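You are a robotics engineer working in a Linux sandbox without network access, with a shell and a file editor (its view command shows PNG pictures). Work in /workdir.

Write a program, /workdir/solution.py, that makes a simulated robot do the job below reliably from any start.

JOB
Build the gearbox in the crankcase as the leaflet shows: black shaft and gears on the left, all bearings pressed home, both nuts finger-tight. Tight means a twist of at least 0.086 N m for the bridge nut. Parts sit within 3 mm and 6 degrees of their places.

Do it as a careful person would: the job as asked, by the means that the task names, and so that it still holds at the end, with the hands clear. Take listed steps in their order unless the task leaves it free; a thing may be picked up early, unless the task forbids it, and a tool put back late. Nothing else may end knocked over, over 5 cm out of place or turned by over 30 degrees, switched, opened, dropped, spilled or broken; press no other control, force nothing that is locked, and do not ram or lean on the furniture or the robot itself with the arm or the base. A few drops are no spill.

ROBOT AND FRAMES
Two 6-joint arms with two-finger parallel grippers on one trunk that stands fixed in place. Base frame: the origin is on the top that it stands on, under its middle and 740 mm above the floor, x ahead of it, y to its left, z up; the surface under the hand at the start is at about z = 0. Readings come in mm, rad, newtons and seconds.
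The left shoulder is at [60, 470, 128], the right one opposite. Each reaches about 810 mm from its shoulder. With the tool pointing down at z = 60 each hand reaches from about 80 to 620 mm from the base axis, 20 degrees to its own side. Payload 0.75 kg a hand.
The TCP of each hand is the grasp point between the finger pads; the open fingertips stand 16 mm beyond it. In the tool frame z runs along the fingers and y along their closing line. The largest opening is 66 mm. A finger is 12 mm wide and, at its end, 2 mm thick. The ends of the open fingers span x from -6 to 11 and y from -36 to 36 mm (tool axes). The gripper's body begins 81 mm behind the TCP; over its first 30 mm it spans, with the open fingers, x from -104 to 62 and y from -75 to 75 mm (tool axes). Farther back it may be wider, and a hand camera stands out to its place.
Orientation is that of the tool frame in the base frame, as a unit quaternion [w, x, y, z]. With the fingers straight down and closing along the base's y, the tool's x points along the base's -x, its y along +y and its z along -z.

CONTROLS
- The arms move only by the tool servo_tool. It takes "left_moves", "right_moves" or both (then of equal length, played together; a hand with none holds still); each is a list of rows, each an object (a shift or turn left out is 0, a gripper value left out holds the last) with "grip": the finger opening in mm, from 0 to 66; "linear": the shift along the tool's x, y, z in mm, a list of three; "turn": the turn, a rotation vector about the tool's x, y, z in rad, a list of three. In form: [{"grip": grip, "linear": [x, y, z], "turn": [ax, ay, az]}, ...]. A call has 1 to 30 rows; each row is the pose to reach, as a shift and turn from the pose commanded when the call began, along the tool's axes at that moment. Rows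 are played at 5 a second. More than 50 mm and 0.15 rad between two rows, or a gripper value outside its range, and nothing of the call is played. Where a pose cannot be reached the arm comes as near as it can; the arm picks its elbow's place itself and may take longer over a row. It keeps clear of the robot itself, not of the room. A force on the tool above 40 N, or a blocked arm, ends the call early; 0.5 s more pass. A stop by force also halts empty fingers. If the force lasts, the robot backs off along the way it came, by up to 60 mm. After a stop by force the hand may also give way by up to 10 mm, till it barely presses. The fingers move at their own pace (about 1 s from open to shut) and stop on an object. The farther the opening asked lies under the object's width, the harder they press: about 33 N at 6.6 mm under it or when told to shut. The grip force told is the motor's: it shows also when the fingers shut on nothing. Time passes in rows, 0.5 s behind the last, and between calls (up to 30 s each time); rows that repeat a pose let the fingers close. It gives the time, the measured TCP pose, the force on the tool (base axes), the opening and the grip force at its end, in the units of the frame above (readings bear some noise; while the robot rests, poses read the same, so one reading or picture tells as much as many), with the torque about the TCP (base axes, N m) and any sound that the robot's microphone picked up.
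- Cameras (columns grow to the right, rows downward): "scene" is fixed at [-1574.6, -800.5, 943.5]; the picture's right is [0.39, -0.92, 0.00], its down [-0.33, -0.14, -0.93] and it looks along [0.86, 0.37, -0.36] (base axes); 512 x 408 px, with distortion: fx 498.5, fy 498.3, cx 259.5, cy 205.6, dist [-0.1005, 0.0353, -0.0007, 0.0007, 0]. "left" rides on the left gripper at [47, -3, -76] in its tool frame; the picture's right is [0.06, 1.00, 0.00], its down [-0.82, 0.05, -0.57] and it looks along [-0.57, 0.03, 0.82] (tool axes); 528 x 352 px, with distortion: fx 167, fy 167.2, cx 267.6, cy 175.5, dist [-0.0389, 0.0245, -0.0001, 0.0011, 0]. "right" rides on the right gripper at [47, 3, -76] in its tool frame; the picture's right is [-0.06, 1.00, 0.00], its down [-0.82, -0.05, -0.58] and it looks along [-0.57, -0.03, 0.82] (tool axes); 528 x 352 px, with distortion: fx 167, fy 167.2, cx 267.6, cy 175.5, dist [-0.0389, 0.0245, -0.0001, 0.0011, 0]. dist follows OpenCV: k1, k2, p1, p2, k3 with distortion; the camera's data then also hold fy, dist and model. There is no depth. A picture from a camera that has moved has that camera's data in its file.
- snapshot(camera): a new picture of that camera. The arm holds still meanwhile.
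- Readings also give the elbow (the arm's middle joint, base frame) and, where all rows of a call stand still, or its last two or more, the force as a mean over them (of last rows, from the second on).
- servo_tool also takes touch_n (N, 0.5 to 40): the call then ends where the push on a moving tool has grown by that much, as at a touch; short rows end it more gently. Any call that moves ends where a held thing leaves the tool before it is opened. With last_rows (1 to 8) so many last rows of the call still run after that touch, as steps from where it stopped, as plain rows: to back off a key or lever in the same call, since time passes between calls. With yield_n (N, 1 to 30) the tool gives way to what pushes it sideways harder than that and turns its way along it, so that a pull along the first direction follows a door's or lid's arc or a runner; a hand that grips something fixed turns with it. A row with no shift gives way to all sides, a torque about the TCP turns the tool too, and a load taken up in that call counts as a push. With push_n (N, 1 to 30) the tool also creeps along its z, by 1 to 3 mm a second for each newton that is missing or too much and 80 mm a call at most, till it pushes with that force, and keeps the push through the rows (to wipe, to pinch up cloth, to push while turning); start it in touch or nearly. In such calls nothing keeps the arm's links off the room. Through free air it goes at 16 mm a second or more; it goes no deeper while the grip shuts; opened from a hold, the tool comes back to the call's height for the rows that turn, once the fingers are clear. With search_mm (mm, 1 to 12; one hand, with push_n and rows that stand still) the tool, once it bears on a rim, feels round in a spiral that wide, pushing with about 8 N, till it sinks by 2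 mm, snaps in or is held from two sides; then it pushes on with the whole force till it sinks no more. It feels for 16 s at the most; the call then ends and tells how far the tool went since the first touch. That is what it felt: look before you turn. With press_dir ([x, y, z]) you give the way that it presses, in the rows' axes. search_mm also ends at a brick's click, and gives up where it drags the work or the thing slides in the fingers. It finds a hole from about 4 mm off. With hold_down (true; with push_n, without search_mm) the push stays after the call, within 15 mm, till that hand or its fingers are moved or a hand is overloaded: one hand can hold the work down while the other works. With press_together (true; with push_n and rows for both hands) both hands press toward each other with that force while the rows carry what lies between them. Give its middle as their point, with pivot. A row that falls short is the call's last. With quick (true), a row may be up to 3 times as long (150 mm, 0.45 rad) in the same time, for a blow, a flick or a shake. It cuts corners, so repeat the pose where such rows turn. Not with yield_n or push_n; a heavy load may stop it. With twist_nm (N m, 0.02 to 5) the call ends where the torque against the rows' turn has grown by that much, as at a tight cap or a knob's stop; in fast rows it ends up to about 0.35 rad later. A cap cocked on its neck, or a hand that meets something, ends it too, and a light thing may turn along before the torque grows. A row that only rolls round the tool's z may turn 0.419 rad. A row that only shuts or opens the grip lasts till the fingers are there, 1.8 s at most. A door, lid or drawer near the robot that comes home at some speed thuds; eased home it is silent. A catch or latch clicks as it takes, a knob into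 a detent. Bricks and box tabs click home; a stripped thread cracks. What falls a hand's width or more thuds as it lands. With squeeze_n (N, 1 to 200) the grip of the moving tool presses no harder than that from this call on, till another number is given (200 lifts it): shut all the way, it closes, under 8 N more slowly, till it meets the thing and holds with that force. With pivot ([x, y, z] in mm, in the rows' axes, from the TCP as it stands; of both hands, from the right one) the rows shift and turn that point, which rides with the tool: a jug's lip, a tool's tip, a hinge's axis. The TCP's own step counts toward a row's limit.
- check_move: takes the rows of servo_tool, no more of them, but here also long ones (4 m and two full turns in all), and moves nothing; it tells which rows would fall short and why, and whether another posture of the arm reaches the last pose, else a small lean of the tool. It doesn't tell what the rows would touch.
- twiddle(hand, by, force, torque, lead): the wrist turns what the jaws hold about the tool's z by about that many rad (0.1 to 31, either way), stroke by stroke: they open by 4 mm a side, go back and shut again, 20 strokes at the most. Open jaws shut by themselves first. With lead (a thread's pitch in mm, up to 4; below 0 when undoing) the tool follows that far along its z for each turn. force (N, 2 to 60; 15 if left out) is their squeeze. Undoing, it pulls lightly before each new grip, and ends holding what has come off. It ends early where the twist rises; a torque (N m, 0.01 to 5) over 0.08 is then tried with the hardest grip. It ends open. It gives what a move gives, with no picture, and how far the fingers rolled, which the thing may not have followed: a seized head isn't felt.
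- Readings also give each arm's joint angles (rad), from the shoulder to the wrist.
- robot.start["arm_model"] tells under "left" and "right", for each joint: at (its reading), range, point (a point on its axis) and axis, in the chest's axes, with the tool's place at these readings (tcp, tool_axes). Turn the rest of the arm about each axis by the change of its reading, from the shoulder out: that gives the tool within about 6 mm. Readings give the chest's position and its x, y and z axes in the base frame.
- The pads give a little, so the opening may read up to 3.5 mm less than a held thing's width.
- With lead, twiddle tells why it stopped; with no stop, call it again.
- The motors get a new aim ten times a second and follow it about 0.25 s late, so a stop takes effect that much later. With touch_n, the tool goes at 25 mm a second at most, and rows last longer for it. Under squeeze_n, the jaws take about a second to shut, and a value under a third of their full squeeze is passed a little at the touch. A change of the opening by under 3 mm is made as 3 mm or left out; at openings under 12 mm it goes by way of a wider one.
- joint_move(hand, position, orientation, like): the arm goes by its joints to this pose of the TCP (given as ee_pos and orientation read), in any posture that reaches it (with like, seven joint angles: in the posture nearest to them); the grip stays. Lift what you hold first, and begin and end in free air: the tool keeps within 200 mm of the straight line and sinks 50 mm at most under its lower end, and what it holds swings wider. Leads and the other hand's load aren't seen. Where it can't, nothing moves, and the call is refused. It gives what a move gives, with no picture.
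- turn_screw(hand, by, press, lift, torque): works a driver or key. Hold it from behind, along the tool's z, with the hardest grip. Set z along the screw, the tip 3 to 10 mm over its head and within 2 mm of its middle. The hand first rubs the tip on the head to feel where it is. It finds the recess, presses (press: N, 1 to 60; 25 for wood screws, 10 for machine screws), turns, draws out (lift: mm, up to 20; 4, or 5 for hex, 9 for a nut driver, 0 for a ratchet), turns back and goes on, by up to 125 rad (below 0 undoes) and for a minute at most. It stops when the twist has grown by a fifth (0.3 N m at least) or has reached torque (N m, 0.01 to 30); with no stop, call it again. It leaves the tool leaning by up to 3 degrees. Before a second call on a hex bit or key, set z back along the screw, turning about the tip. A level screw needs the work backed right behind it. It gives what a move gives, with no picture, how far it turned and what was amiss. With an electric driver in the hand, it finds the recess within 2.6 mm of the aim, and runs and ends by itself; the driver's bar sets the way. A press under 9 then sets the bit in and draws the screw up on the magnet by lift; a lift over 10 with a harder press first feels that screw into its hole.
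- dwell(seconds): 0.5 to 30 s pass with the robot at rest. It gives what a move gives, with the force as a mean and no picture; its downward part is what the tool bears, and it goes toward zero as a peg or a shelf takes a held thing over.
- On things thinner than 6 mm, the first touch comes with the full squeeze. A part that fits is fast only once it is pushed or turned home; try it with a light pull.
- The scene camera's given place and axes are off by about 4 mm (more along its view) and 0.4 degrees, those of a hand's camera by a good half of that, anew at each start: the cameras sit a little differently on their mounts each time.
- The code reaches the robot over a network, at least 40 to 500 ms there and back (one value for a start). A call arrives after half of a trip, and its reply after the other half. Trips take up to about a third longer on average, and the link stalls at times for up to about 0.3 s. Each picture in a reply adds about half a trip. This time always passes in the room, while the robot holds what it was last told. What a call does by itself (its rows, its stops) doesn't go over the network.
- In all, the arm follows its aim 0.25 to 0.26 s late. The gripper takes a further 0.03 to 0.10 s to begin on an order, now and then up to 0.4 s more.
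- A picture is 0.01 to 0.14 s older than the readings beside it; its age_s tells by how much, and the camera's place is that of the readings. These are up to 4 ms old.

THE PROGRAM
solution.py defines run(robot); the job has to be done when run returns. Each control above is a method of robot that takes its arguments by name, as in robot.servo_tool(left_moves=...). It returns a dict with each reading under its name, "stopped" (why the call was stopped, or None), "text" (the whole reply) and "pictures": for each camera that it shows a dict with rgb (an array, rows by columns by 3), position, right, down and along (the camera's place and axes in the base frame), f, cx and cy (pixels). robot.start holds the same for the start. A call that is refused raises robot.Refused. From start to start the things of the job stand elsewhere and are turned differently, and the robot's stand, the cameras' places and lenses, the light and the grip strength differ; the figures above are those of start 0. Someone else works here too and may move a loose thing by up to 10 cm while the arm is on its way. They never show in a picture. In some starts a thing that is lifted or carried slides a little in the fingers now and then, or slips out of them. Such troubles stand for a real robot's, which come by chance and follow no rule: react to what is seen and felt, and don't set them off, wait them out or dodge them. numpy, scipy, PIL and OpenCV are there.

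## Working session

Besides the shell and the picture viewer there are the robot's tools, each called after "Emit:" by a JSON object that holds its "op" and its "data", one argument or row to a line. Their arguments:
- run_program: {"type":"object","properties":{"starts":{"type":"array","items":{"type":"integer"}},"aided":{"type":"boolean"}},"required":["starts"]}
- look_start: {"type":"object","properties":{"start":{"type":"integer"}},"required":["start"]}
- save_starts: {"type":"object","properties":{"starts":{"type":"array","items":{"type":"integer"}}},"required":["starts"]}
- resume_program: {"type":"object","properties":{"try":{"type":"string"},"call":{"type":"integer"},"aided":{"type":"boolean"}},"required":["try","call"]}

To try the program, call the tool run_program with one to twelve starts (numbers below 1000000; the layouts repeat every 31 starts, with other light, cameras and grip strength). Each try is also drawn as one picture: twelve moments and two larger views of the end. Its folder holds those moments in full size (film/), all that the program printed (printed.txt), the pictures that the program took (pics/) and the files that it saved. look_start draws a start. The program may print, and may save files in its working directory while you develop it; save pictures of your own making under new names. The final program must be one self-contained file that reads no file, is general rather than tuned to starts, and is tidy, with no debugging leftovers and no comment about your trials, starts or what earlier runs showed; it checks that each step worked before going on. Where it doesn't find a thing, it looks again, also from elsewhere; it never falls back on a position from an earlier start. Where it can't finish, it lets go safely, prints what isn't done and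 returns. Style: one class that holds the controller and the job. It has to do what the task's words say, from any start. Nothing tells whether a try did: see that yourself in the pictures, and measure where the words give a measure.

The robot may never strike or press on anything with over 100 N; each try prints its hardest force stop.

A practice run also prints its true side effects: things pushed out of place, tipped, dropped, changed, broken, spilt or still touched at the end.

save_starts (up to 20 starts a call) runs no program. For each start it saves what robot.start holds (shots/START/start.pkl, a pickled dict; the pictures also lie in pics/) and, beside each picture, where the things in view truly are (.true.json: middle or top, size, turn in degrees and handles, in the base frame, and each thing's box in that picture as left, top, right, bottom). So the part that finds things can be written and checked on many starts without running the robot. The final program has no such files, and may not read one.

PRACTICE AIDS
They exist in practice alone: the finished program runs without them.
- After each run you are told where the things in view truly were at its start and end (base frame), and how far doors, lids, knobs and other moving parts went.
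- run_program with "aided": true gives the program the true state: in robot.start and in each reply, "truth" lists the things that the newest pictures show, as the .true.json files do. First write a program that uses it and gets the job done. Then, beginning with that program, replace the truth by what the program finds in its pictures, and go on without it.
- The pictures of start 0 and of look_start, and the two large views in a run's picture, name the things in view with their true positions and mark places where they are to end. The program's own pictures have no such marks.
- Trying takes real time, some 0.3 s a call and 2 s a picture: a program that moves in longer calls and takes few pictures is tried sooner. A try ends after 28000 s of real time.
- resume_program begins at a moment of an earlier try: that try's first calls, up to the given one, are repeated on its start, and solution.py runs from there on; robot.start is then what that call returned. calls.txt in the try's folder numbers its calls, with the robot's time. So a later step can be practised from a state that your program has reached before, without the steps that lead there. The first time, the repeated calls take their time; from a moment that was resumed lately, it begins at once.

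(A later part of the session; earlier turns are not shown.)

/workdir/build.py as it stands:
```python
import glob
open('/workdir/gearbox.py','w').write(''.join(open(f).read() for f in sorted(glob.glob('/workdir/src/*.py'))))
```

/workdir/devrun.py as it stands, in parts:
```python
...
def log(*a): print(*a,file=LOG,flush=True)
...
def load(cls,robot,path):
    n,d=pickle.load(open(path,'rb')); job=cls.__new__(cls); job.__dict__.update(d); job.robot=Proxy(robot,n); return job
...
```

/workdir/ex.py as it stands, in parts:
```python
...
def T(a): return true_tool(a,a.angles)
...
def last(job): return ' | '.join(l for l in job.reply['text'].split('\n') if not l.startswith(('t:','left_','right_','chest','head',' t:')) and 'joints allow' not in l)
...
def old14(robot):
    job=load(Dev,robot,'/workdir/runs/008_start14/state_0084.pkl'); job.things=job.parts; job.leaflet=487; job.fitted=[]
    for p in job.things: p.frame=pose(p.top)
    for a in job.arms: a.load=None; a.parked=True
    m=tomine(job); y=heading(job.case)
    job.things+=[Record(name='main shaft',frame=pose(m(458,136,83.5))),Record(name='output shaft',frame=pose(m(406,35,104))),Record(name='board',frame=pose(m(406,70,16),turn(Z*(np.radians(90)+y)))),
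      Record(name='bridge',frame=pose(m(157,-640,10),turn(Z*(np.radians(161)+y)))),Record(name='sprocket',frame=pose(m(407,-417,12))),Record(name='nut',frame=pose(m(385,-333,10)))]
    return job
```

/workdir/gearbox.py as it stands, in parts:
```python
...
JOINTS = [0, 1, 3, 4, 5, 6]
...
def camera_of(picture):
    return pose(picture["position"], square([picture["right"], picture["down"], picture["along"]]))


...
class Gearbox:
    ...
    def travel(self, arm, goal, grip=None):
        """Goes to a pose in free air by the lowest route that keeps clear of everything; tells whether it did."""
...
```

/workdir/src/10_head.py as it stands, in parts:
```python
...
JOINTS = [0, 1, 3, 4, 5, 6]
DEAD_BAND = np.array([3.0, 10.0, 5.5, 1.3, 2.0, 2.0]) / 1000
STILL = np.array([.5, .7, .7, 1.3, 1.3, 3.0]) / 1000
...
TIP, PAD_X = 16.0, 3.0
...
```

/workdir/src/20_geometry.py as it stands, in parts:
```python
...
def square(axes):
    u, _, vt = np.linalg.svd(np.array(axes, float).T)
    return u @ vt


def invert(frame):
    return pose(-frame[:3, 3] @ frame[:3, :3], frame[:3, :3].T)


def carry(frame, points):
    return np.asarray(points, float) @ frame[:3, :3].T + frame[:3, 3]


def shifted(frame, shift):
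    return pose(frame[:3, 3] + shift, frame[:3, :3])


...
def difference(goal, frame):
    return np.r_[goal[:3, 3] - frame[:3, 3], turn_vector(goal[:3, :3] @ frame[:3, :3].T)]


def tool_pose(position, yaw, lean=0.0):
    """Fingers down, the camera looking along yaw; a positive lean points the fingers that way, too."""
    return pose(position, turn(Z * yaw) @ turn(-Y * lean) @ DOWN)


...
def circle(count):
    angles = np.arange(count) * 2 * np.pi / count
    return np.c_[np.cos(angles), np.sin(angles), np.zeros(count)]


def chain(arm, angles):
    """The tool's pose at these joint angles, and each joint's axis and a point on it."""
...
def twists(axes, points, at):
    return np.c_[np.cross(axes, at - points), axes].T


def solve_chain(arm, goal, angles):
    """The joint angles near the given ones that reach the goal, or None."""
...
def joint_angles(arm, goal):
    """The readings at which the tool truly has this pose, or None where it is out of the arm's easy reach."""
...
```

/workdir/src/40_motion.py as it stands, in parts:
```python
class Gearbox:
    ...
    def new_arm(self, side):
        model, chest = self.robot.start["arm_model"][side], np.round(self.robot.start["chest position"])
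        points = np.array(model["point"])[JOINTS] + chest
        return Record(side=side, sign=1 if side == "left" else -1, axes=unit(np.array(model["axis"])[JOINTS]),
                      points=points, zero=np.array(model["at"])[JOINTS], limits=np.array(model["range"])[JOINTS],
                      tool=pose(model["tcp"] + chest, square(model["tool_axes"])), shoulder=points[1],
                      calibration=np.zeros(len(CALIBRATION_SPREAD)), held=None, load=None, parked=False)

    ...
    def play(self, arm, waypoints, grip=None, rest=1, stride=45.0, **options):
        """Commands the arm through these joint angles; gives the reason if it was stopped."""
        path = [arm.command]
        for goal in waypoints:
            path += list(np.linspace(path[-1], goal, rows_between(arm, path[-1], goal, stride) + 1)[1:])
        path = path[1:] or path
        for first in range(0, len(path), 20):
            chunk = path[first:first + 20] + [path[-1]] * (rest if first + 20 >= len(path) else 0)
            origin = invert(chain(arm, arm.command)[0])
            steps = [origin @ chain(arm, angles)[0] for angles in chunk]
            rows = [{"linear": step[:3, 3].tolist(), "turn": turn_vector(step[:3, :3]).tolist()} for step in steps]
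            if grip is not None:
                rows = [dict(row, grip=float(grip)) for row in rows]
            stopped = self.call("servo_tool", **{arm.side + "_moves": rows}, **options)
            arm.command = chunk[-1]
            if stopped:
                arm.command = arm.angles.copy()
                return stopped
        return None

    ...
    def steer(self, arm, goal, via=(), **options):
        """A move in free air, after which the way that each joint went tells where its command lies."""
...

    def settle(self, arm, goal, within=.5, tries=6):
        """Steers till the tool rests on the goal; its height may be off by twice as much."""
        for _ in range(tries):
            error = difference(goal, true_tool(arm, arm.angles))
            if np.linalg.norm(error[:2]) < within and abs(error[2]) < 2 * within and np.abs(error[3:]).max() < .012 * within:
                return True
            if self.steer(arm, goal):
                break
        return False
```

```bash
cd /workdir; cat > solution.py <<'E'
import sys; sys.path.insert(0,'/workdir')
from ex import *
def run(robot):
    job=old14(robot); L,R=job.arms; rng=np.random.default_rng(2); A=[]
    for a,r in ((R,500),(L,420)):
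        p=a.shoulder*(1,1,0)+(r,0,130); job.travel(a,tool_pose(p,0,.15)); q0=a.command.copy(); c=np.zeros(6); d=np.ones(6)
        for k in range(90):
            d*=np.where(rng.random(6)<np.array([.3,.15,.15,.3,.3,.3]),-1,1); d=np.where(np.abs(c)>.06,-np.sign(c),d)
            step=d*rng.uniform(0,1,6)*np.array([7,12,12,7,7,7])/1000*(rng.random()>.15); n=[1,4][k%2 if k<60 else 0]
            job.play(a,[q0+c+step*(i+1)/n for i in range(n)],rest=1); c=c+step
            m=a.angles.copy(); rep=np.array(job.reply[a.side+'_joint angles'])[JOINTS]; F=a.force.copy(); ori=job.reply[a.side+'_orientation']; pos=job.reply[a.side+'_ee_pos']
            pic=robot.snapshot(camera=a.side)['pictures'][a.side] if k<40 else None
            b=solve_chain(a,camera_of(pic)@invert(a.mount),m) if pic else m*np.nan
            A.append(dict(side=a.side,n=n,q0=q0,c=c,m=m-q0,rep=rep-q0,b=b-q0,F=F,ori=ori,pos=pos))
    pickle.dump(A,open('A.pkl','wb'))
E
```

```text
(no output)
```

Emit:
{"op": "resume_program", "data": {
  "try": "008_start14",
  "call": 84
}}

```text
start 14: the program ran to its end; ended at 532 s after 263 calls; force stops 0; side effects: none; picture: runs/025_start14/film.png
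truly, at the start (base frame, mm): main shaft middle [458.0, 136.0, 42.0], turned -152.0 degrees; output shaft middle [406.0, 35.0, 56.0], turned -90.0 degrees; white ringed silver gear middle [91.0, -311.0, 6.0], turned -103.0 degrees; red ringed black gear middle [244.0, 16.0, 6.0], turned -74.0 degrees; red ringed silver gear middle [297.0, -295.0, 6.0], turned 49.0 degrees; yellow ringed black gear middle [156.0, 198.0, 6.0], turned 27.0 degrees; yellow ringed silver gear middle [89.0, -182.0, 6.0], turned -163.0 degrees; blue ringed black gear middle [163.0, -2.0, 6.0], turned -61.0 degrees; blue ringed silver gear middle [190.0, -354.0, 6.0], turned 34.0 degrees; brass spacer middle [445.0, -29.0, 4.0], turned -43.0 degrees; bearing bridge middle [157.0, -640.0, 5.0], turned 161.0 degrees; front sprocket middle [407.0, -417.0, 6.0], turned -122.0 degrees; large bearing middle [333.0, -19.0, 5.0], turned -83.0 degrees; large bearing middle [283.0, 83.0, 5.0], turned 22.0 degrees; small bearing middle [313.0, 141.0, 4.0], turned -81.0 degrees; bridge nut middle [385.0, -333.0, 5.0], turned 109.0 degrees
truly, at the end (base frame, mm): main shaft middle [458.0, 136.0, 42.0], turned -152.0 degrees; output shaft middle [406.0, 35.0, 56.0], turned -90.0 degrees; white ringed silver gear middle [91.0, -311.0, 6.0], turned -103.0 degrees; red ringed black gear middle [244.0, 16.0, 6.0], turned -74.0 degrees; red ringed silver gear middle [297.0, -295.0, 6.0], turned 49.0 degrees; yellow ringed silver gear middle [89.0, -182.0, 6.0], turned -163.0 degrees; blue ringed silver gear middle [190.0, -354.0, 6.0], turned 34.0 degrees; brass spacer middle [445.0, -29.0, 4.0], turned -43.0 degrees; brass spacer middle [572.0, 212.0, 4.0], turned 42.0 degrees; bearing bridge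 middle [157.0, -640.0, 5.0], turned 161.0 degrees; front sprocket middle [407.0, -417.0, 6.0], turned -122.0 degrees; large bearing middle [333.0, -19.0, 5.0], turned -83.0 degrees; large bearing middle [283.0, 83.0, 5.0], turned 22.0 degrees; bridge nut middle [385.0, -333.0, 5.0], turned 109.0 degrees; small bearing middle [436.0, 196.0, 4.0], turned 170.0 degrees; bridge nut middle [326.0, -561.0, 5.0], turned 166.0 degrees
```

```bash
cd /workdir; cat > an11.py <<'E'
import pickle,numpy as np,cv2
np.set_printoptions(precision=2,suppress=True,linewidth=200)
A=pickle.load(open('runs/025_start14/A.pkl','rb'))
print(A[3]['ori'],A[3]['pos'])
W=np.full((1500,1500,3),255,np.uint8)
for s,side in enumerate(('right','left')):
    B=[a for a in A if a['side']==side]; g=lambda k:np.array([a[k] for a in B])*1000
    c,m,rep,b=g('c'),g('m'),g('rep'),g('b')
    print(side,'m-rep',(m-rep).std(0),'m-b',np.nanstd(m-b,0),'b-rep',np.nanstd(b-rep,0))
    for j in range(6):
        sl=c[:,j]-m[:,j]; sl-=sl.mean(); y0=125+j*250
        cv2.line(W,(s*750,y0),(s*750+740,y0),(200,200,200))
        for t in (-10,-5,5,10): cv2.line(W,(s*750,y0-t*7),(s*750+740,y0-t*7),(235,235,235))
        for k in range(1,len(B)):
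            d=c[k,j]-c[k-1,j]; col=(0,0,255) if d>0 else (255,0,0) if d<0 else (0,160,0)
            cv2.line(W,(s*750+k*8-8,int(y0-sl[k-1]*7)),(s*750+k*8,int(y0-sl[k]*7)),(120,120,120)); cv2.circle(W,(s*750+k*8,int(y0-sl[k]*7)),int(2+abs(d)/3),col,-1 if B[k]['n']==1 else 1)
cv2.imwrite('v/a.png',W)
E
python3 an11.py
```

```text
[0.041, 0.011, 0.999, 0.014] [553.9, -478.2, 113.6]
right m-rep [0.58 0.79 1.35 1.04 1.46 1.05] m-b [0.6  0.77 1.31 1.06 1.38 1.03] b-rep [0.63 0.84 1.04 0.87 1.1  0.95]
left m-rep [0.7  0.76 1.09 1.03 1.29 1.23] m-b [0.58 0.63 1.01 0.8  1.41 1.07] b-rep [0.73 0.73 0.8  0.48 0.79 0.73]
```

View /workdir/v/a.png

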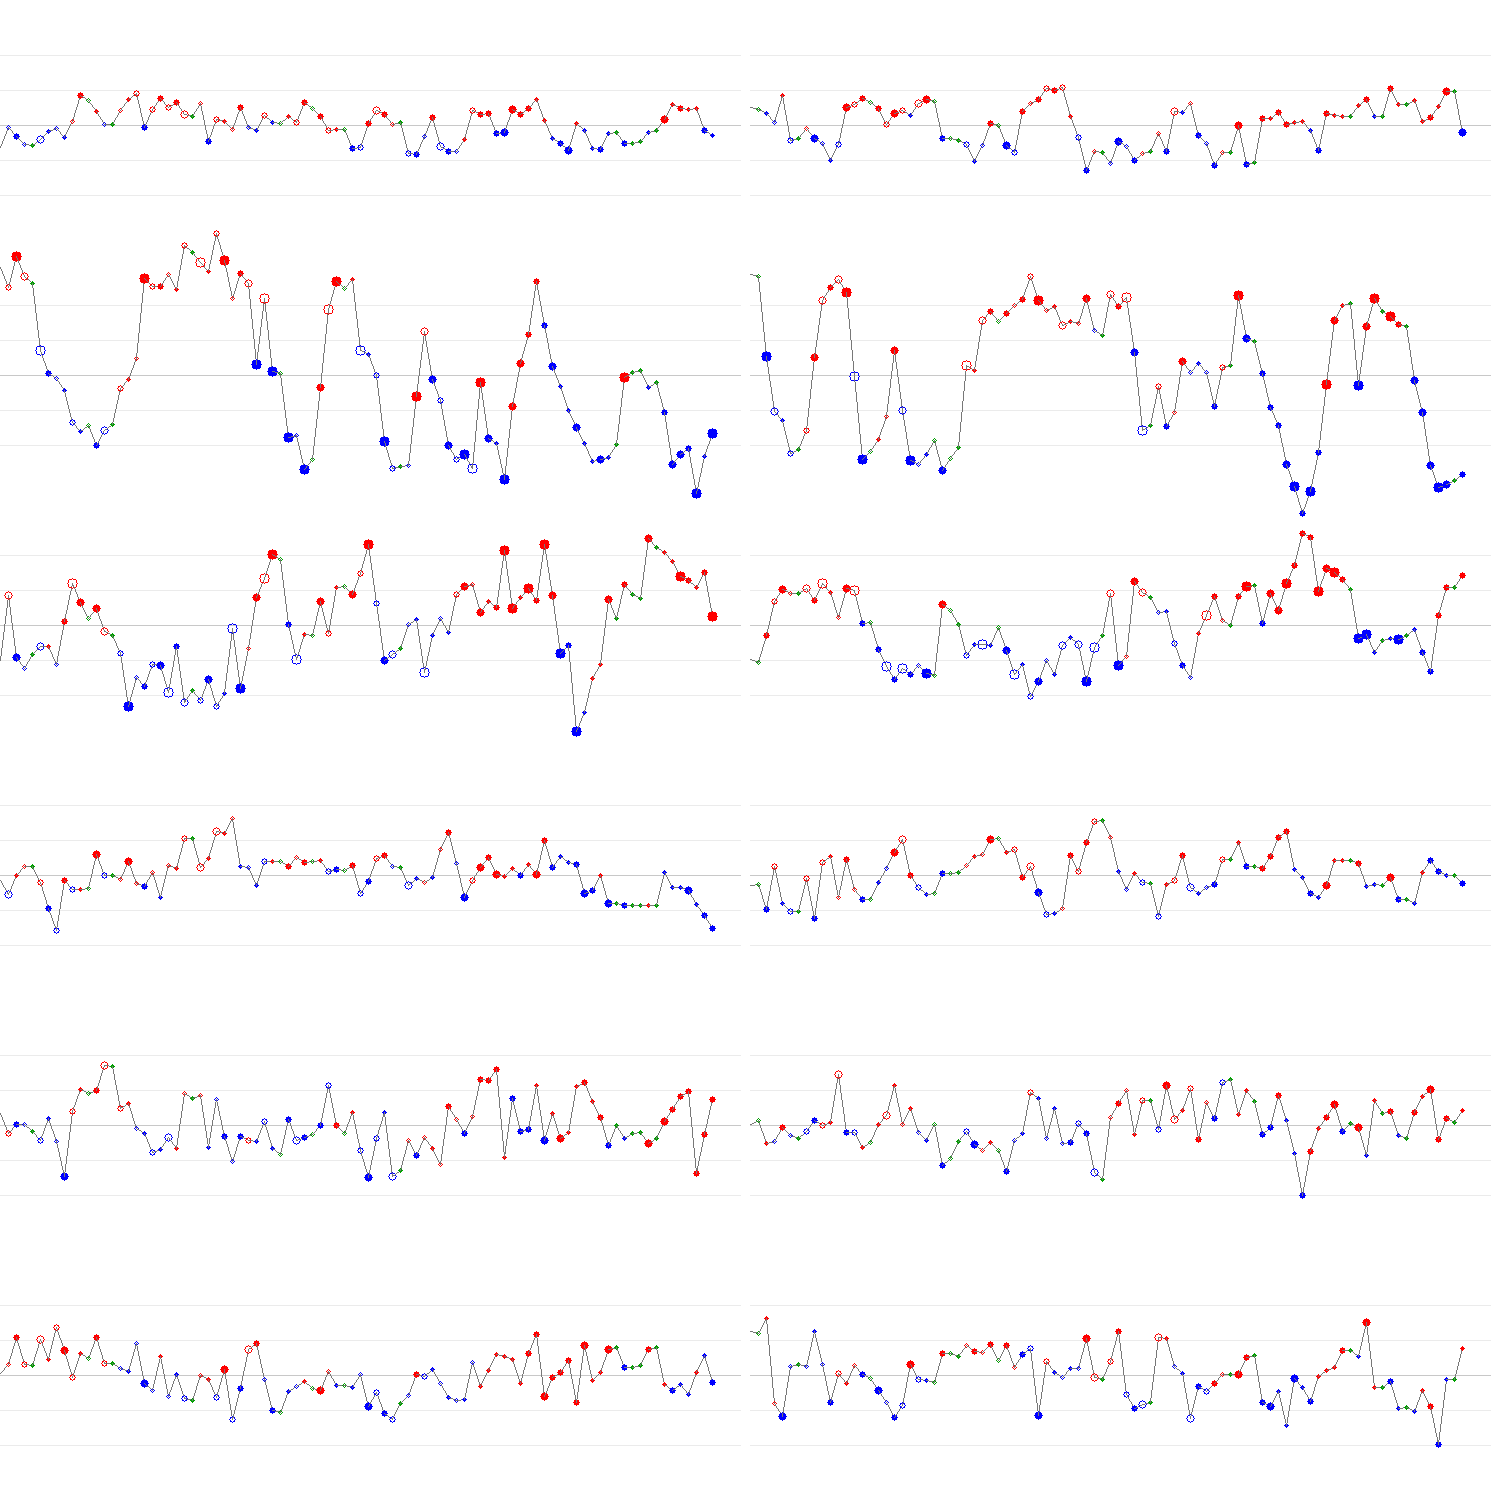

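```bash
cd /workdir; cat > solution.py <<'E'
import sys; sys.path.insert(0,'/workdir')
from ex import *
def run(robot):
    job=old14(robot); L,R=job.arms; rng=np.random.default_rng(2); A=[]; e6=np.eye(6)[5]
    for a,r,kick in ((R,500,.12),(L,420,.04)):
        p=a.shoulder*(1,1,0)+(r,0,130); job.travel(a,tool_pose(p,0,.15)); q0=a.command.copy(); c=np.zeros(6); d=np.ones(6)
        for k in range(60):
            d*=np.where(rng.random(6)<np.array([.3,.15,.15,.3,.3,.3]),-1,1); d=np.where(np.abs(c)>.06,-np.sign(c),d)
            step=d*rng.uniform(0,1,6)*np.array([7,12,12,7,7,7])/1000*(rng.random()>.15); n=1
            job.play(a,[q0+c+step+kick*e6,q0+c+step],rest=2); c=c+step
            m=a.angles.copy(); rep=np.array(job.reply[a.side+'_joint angles'])[JOINTS]; F=a.force.copy(); ori=job.reply[a.side+'_orientation']; pos=job.reply[a.side+'_ee_pos']
            pic=robot.snapshot(camera=a.side)['pictures'][a.side] if k<20 else None
            b=solve_chain(a,camera_of(pic)@invert(a.mount),m) if pic else m*np.nan
            A.append(dict(side=a.side,n=n,q0=q0,c=c,m=m-q0,rep=rep-q0,b=b-q0,F=F,ori=ori,pos=pos))
    pickle.dump(A,open('A.pkl','wb'))
E
```

```text
(no output)
```

Emit:
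{"op": "resume_program", "data": {
  "try": "008_start14",
  "call": 84
}}

```text
start 14: the program ran to its end; ended at 444 s after 163 calls; force stops 0; side effects: none; picture: runs/026_start14/film.png
truly, at the start (base frame, mm): main shaft middle [458.0, 136.0, 42.0], turned -152.0 degrees; output shaft middle [406.0, 35.0, 56.0], turned -90.0 degrees; white ringed silver gear middle [91.0, -311.0, 6.0], turned -103.0 degrees; red ringed black gear middle [244.0, 16.0, 6.0], turned -74.0 degrees; red ringed silver gear middle [297.0, -295.0, 6.0], turned 49.0 degrees; yellow ringed black gear middle [156.0, 198.0, 6.0], turned 27.0 degrees; yellow ringed silver gear middle [89.0, -182.0, 6.0], turned -163.0 degrees; blue ringed black gear middle [163.0, -2.0, 6.0], turned -61.0 degrees; blue ringed silver gear middle [190.0, -354.0, 6.0], turned 34.0 degrees; brass spacer middle [445.0, -29.0, 4.0], turned -43.0 degrees; bearing bridge middle [157.0, -640.0, 5.0], turned 161.0 degrees; front sprocket middle [407.0, -417.0, 6.0], turned -122.0 degrees; large bearing middle [333.0, -19.0, 5.0], turned -83.0 degrees; large bearing middle [283.0, 83.0, 5.0], turned 22.0 degrees; small bearing middle [313.0, 141.0, 4.0], turned -81.0 degrees; bridge nut middle [385.0, -333.0, 5.0], turned 109.0 degrees
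truly, at the end (base frame, mm): main shaft middle [458.0, 136.0, 42.0], turned -152.0 degrees; output shaft middle [406.0, 35.0, 56.0], turned -90.0 degrees; white ringed silver gear middle [91.0, -311.0, 6.0], turned -103.0 degrees; red ringed black gear middle [244.0, 16.0, 6.0], turned -74.0 degrees; red ringed silver gear middle [297.0, -295.0, 6.0], turned 49.0 degrees; yellow ringed silver gear middle [89.0, -182.0, 6.0], turned -163.0 degrees; blue ringed silver gear middle [190.0, -354.0, 6.0], turned 34.0 degrees; brass spacer middle [445.0, -29.0, 4.0], turned -43.0 degrees; bearing bridge middle [157.0, -640.0, 5.0], turned 161.0 degrees; front sprocket middle [407.0, -417.0, 6.0], turned -122.0 degrees; large bearing middle [333.0, -19.0, 5.0], turned -83.0 degrees; large bearing middle [283.0, 83.0, 5.0], turned 22.0 degrees; bridge nut middle [385.0, -333.0, 5.0], turned 109.0 degrees; small bearing middle [436.0, 196.0, 4.0], turned 170.0 degrees; bridge nut middle [326.0, -561.0, 5.0], turned 166.0 degrees; leaflet middle [609.0, -185.0, 133.0], turned -89.0 degrees
```

```bash
cd /workdir; sed -i 's/025_start14/026_start14/' an11.py; python3 an11.py
```

```text
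[0.04, 0.012, 0.999, 0.015] [554.5, -478.5, 113.3]
right m-rep [0.6  0.82 1.33 1.14 1.37 1.01] m-b [0.5  0.77 1.51 0.86 1.45 0.82] b-rep [0.46 0.6  0.67 0.52 0.53 0.65]
left m-rep [0.78 0.78 1.09 1.18 1.35 1.44] m-b [0.79 0.6  1.08 1.19 0.96 1.58] b-rep [0.55 0.87 0.96 0.58 0.78 0.54]
```

View /workdir/v/a.png

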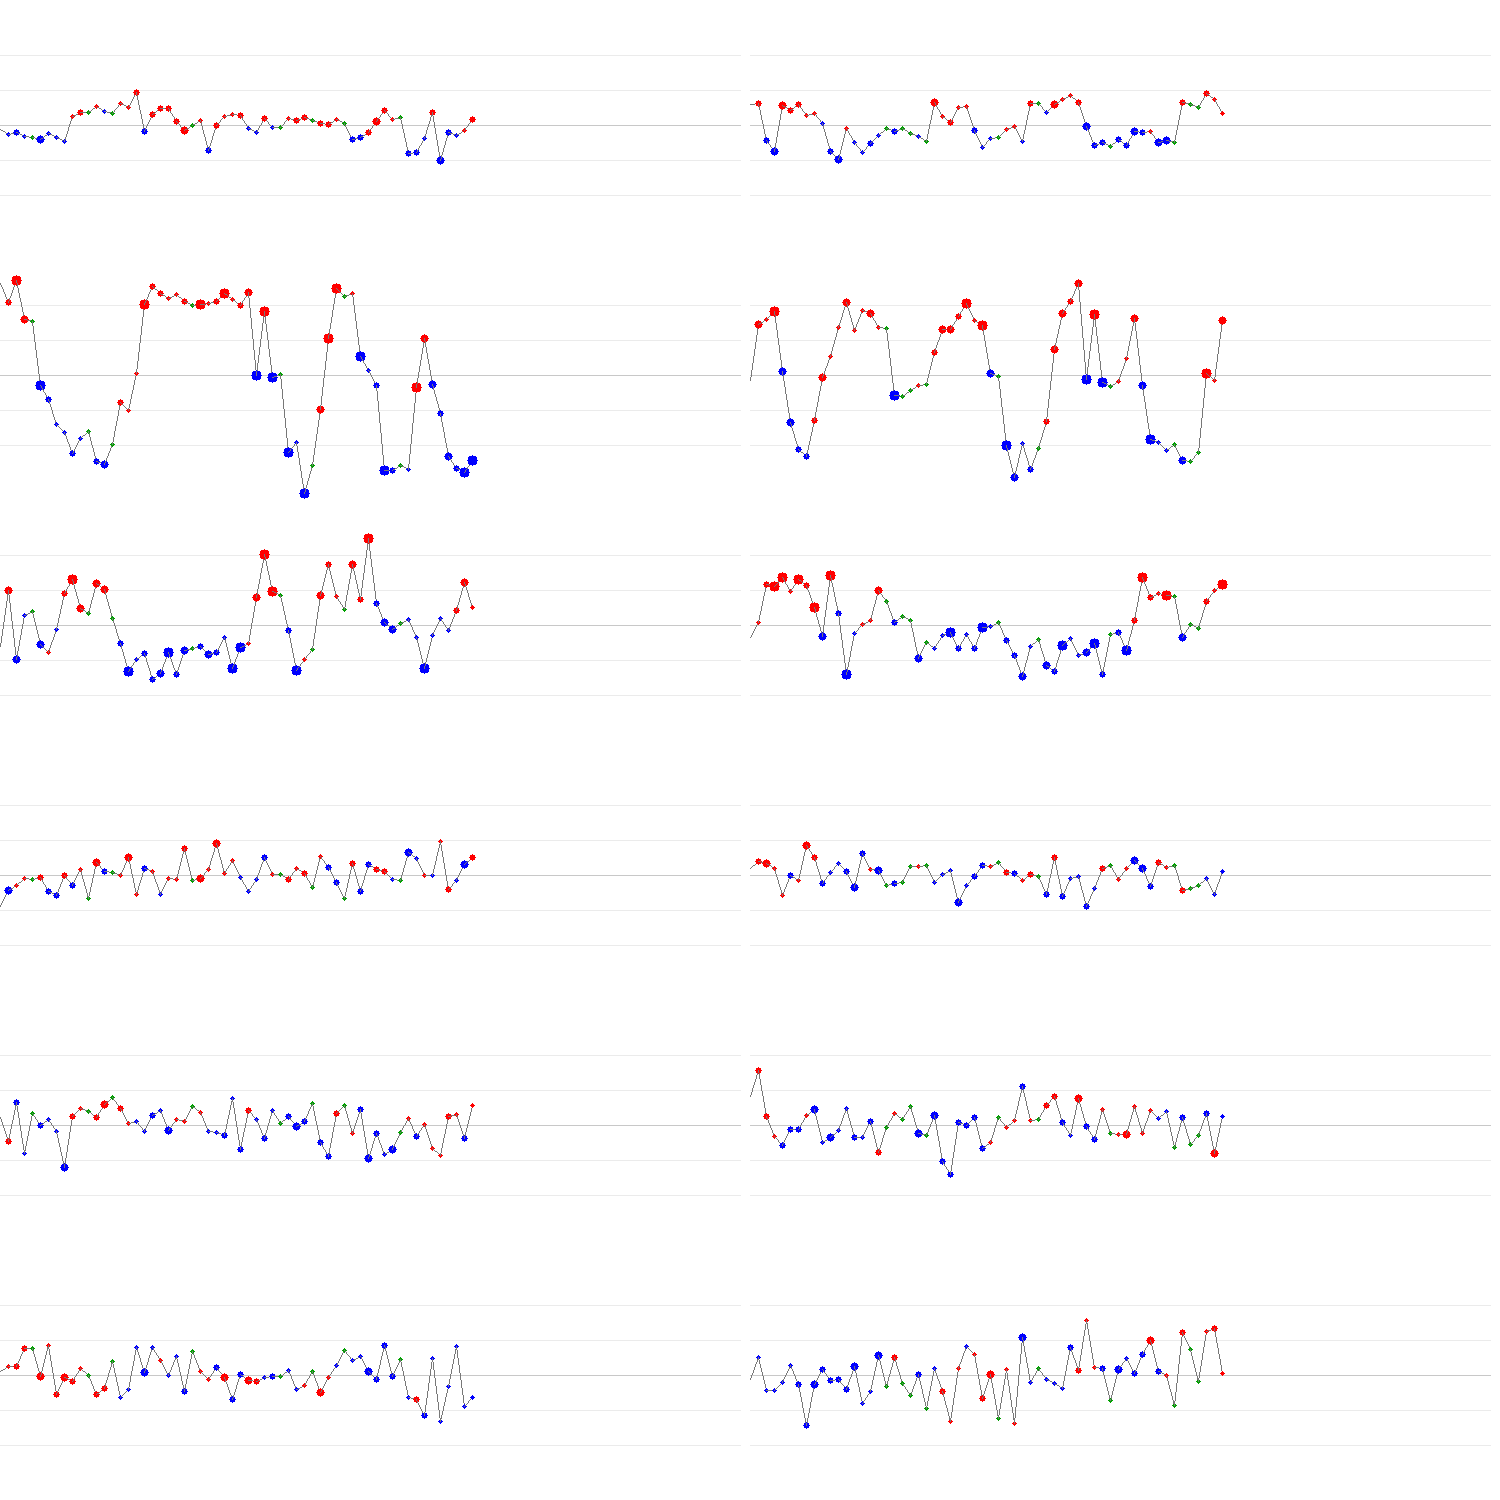

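```bash
cd /workdir
python3 - <<'E'
p='/workdir/src/40_motion.py'; s=open(p).read()
s=s[:s.index("    def settle(")]+'''    def lower(self, arm, goal, *heights, **options):
        """Comes down to these heights over the goal, step by step, and gives how far it is off the last.

        No joint turns back, so that its slack stays the same and the scatter of the steps averages out.
        The waist would lose a small turn in its friction; the wrist makes that instead."""
        for height in heights:
            stop = shifted(goal, Z * height)
            angles = joint_angles(arm, stop)
            if arm.slacks and abs(angles[0] - arm.angles[0]) < 2 * DEAD_BAND[0]:
                tool, axes, points = chain(arm, angles + arm.calibration[5:11])
                slopes = twists(axes, points, carry(tool, arm.tip)) * np.array([1, 1, 1, 20, 20, 20])[:, None]
                angles += np.r_[1, np.linalg.lstsq(slopes[:, 1:], -slopes[:, 0], rcond=None)[0]] * (arm.angles[0] - angles[0])
                slacks = arm.slacks
                command = np.r_[arm.command[0], (angles + np.mean(slacks[-4:], 0))[1:]]
                self.play(arm, [command], **{"stride": 10, **options})
                arm.slacks = slacks + [arm.command - arm.angles]
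            else:
                self.steer(arm, stop, **{"stride": 15, **options})
                arm.slacks = [arm.command - arm.angles]
        return carry(self.tool(arm), arm.tip) - carry(stop, arm.tip)
'''
s=s.replace("held=None, load=None, parked=False)","held=None, load=None, parked=False, tip=TIP * Z)")
s=s.replace("        path = [arm.command]\n","        path, arm.slacks = [arm.command], []\n")
s=s.replace("DEAD_BAND = ","DEAD_BAND = ")
open(p,'w').write(s)
p='/workdir/src/10_head.py'; s=open(p).read()
s=s.replace("[3.0, 10.0, 5.5, 1.3, 2.0, 2.0]","[2.2, 11.0, 5.5, 1.0, 1.3, 1.3]"); open(p,'w').write(s)
p='/workdir/ex.py'; s=open(p).read()
s=s.replace("a.load=None; a.parked=True","a.load=None; a.parked=True; a.tip=TIP*Z; a.slacks=[]"); open(p,'w').write(s)
E
python3 build.py; cat > solution.py <<'E'
import sys; sys.path.insert(0,'/workdir')
from ex import *
def run(robot):
    job=old14(robot); L,R=job.arms; rng=np.random.default_rng(1); A=[]
    for k in range(24):
        a=R if k<12 else L; r=[330,420,500,540][k%4]; az=rng.uniform(-.1,.4)*-a.sign
        lean=[0,.1,.15,.3][k%4]; p=a.shoulder*(1,1,0)+(r*np.cos(az),r*np.sin(az),0)
        goal=tool_pose(p+Z*(rng.uniform(120,130) if a is L or r>400 else rng.uniform(50,130)),az+rng.uniform(-.5,.5),lean)
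        if not job.travel(a,shifted(goal,32*Z)): log('no',k); continue
        E=np.array([job.lower(a,goal,h) for h in (20,13,7,2,-5)]); A.append(E)
        rad=E[:,:2]@(np.cos(az),np.sin(az)); tan=E[:,:2]@(-np.sin(az),np.cos(az))
        log(a.side[0],r,'rad',rad,'tan',tan,'z',E[:,2],'tilt',np.degrees(difference(T(a),goal)[3:]),len(a.slacks))
    log(np.sqrt(np.mean(np.square(A),0)).T*10)
E
```

```text
(no output)
```

Emit:
{"op": "resume_program", "data": {
  "try": "008_start14",
  "call": 84
}}

```text
start 14: the program ran to its end; ended at 437 s after 145 calls; force stops 0; side effects: none; picture: runs/027_start14/film.png
truly, at the start (base frame, mm): main shaft middle [458.0, 136.0, 42.0], turned -152.0 degrees; output shaft middle [406.0, 35.0, 56.0], turned -90.0 degrees; white ringed silver gear middle [91.0, -311.0, 6.0], turned -103.0 degrees; red ringed black gear middle [244.0, 16.0, 6.0], turned -74.0 degrees; red ringed silver gear middle [297.0, -295.0, 6.0], turned 49.0 degrees; yellow ringed black gear middle [156.0, 198.0, 6.0], turned 27.0 degrees; yellow ringed silver gear middle [89.0, -182.0, 6.0], turned -163.0 degrees; blue ringed black gear middle [163.0, -2.0, 6.0], turned -61.0 degrees; blue ringed silver gear middle [190.0, -354.0, 6.0], turned 34.0 degrees; brass spacer middle [445.0, -29.0, 4.0], turned -43.0 degrees; bearing bridge middle [157.0, -640.0, 5.0], turned 161.0 degrees; front sprocket middle [407.0, -417.0, 6.0], turned -122.0 degrees; large bearing middle [333.0, -19.0, 5.0], turned -83.0 degrees; large bearing middle [283.0, 83.0, 5.0], turned 22.0 degrees; small bearing middle [313.0, 141.0, 4.0], turned -81.0 degrees; bridge nut middle [385.0, -333.0, 5.0], turned 109.0 degrees
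truly, at the end (base frame, mm): main shaft middle [458.0, 136.0, 42.0], turned -152.0 degrees; output shaft middle [406.0, 35.0, 56.0], turned -90.0 degrees; white ringed silver gear middle [91.0, -311.0, 6.0], turned -103.0 degrees; red ringed black gear middle [244.0, 16.0, 6.0], turned -74.0 degrees; red ringed silver gear middle [297.0, -295.0, 6.0], turned 49.0 degrees; yellow ringed silver gear middle [89.0, -182.0, 6.0], turned -163.0 degrees; blue ringed silver gear middle [190.0, -354.0, 6.0], turned 34.0 degrees; brass spacer middle [445.0, -29.0, 4.0], turned -43.0 degrees; bearing bridge middle [157.0, -640.0, 5.0], turned 161.0 degrees; front sprocket middle [407.0, -417.0, 6.0], turned -122.0 degrees; large bearing middle [333.0, -19.0, 5.0], turned -83.0 degrees; large bearing middle [283.0, 83.0, 5.0], turned 22.0 degrees; small bearing middle [313.0, 141.0, 4.0], turned -81.0 degrees; bridge nut middle [385.0, -333.0, 5.0], turned 109.0 degrees; small bearing middle [436.0, 196.0, 4.0], turned 170.0 degrees; bridge nut middle [326.0, -561.0, 5.0], turned 166.0 degrees
```

```bash
cd /workdir; cat runs/027_start14/log.txt
```

```text
r 330 rad [-0.5 -0.3  0.3  0.6  0.7] tan [0.3 0.4 0.4 0.7 0.2] z [-0.4  0.1 -0.  -0.6 -0.1] tilt [-0.2 -0.3  0.2] 5
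r 420 rad [ 0.9  0.  -0.2  0.3  0.5] tan [-1.3 -0.6 -0.8 -0.4 -0.6] z [ 1.2 -0.6  0.4  0.4  0.3] tilt [ 0.3  0.1 -0. ] 5
r 500 rad [-0.4 -0.1  0.1  0.4  0.5] tan [-0.   0.2  0.3  0.5  0.2] z [ 0.5 -1.8  0.8  0.1 -0. ] tilt [-0.4  0.  -0.3] 5
r 540 rad [ 0.3  0.5 -0.1 -0.5 -0.2] tan [ 3.5 -1.5 -1.6  0.7  0.9] z [ 2.  -0.6 -0.1 -1.  -0.5] tilt [ 0.5 -0.1  0.1] 4
r 330 rad [-0.2  0.3  0.1  0.3  0.4] tan [ 0.4  0.2  0.  -0.   0.1] z [-1.4 -0.9  0.4 -0.5 -0.2] tilt [-0.2  0.1  0.1] 5
r 420 rad [ 0.8 -0.9 -0.5  0.7 -0. ] tan [-1.1 -0.3  0.4  0.2  0.3] z [ 1.4  0.1  0.1  0.1 -0.2] tilt [ 0.1 -0.3  0.1] 3
r 500 rad [ 1.   0.8 -0.1  0.1 -0.2] tan [1.2 1.4 0.3 0.5 0.3] z [ 1.1  0.5 -0.2 -1.2 -0.2] tilt [-0.3  0.   0.2] 5
r 540 rad [0.  0.3 0.2 0.2 1.3] tan [ 0.2  0.1 -0.   0.1  0.1] z [0.6 2.  4.1 4.6 9.9] tilt [ 0.4 -1.1  0.1] 5
r 330 rad [-0.6  0.9  0.5 -0.1  0.3] tan [-0.8  0.2  0.1  0.   0. ] z [-0.5  1.2  0.3 -0.2  0.8] tilt [0.2 0.1 0.1] 5
r 420 rad [ 0.2  0.4  0.4  0.6 -0.3] tan [1.5 0.4 0.4 0.4 0.1] z [ 0.3  0.7  0.5  0.5 -0.1] tilt [-0.2 -0.1 -0.1] 5
r 500 rad [ 1.  -0.8 -1.2  0.6  0.5] tan [-1.7 -0.4  0.7 -0.  -0.1] z [ 1.6 -3.7 -2.8 -0.5  3. ] tilt [-0.4 -0.3 -0.3] 3
r 540 rad [ 0.3  0.2 -0.  -0.   0. ] tan [-0.1  0.2 -0.  -0.3 -0.3] z [ 2.7 -0.2 -0.9 -0.4 -0.1] tilt [ 0.   0.2 -0.2] 5
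l 330 rad [-0.2  0.7 -0.5  0.8 -0. ] tan [-0.6 -0.2 -0.3 -0.3 -0.2] z [-0.5  0.6 -0.4  1.1  0.4] tilt [-0.1 -0.  -0.1] 5
l 420 rad [-0.3  0.5  0.3  0.1 -0.1] tan [ 0.2 -0.1  0.   0.1  0.3] z [ 1.4 -0.5 -0.6  0.2 -0. ] tilt [-0.  -0.2  0. ] 5
l 500 rad [ 0.5  0.2  0.7  0.2 -0.1] tan [ 1.7 -0.  -0.7 -0.6 -0.5] z [-0.2 -4.5  0.4  1.7  1.9] tilt [-0.7 -0.2  0.1] 5
l 540 rad [ 0.  -0.4  0.1  0.4 -0.2] tan [ 1.4  0.5  0.   0.1 -0.8] z [ 0.6 -0.3  0.1 -0.7 -0.6] tilt [0.  0.1 0.2] 5
l 330 rad [-0.2 -0.4 -0.5  0.5  0.3] tan [0.3 0.8 0.5 0.9 0.2] z [-1.5 -0.3  0.7 -0.3 -0.4] tilt [-0.3 -0.3  0.2] 5
l 420 rad [ 0.6 -0.4 -0.2 -0.   0.3] tan [ 1.1  1.1 -0.1 -0.3 -0.2] z [ 1.7 -0.2 -0.8 -0.6  0.3] tilt [0.  0.2 0.2] 5
l 500 rad [ 0.4  0.8  0.2  0.3 -0.4] tan [-1.8  0.1  0.1  0.  -0.9] z [-1.2  1.4  1.4  4.2  5.8] tilt [-0.3 -0.7  0.2] 4
l 540 rad [ 0.4 -0.1 -0.2  0.1 -1. ] tan [1.7 0.2 0.1 0.1 0. ] z [ 0.7  0.6  0.2 -0.5 -2.7] tilt [ 0.1 -0.  -0.1] 4
l 330 rad [-1.   0.3  0.3  0.3  0.6] tan [0.2 0.6 0.7 0.9 0.6] z [-0.6  0.3 -0.2 -0.3  0. ] tilt [-0.1  0.   0. ] 5
l 420 rad [-0.8  0.7  0.   0.4  0.2] tan [-0.1 -0.5 -0.6 -0.3 -0.4] z [-0.7  0.6  1.5  0.3 -0.2] tilt [-0.  -0.1  0.1] 5
l 500 rad [-0.   0.2  0.5  0.2 -0.2] tan [-0.  -0.1 -0.1 -0.1 -0.1] z [-1.7  2.7  5.4  4.8  7.4] tilt [-0.  -0.7 -0. ] 5
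l 540 rad [-0.5  0.7  0.9  0.5  0.9] tan [ 2.   0.2 -0.6 -0.2  1.4] z [-0.   0.6  1.2  0.3  0.7] tilt [-0.2  0.1  0. ] 1
[[ 6.6  4.9  4.1  3.9  5.4]
 [12.3  6.2  5.4  4.4  4.6]
 [12.1 15.3 16.1 17.3 29.5]]
```

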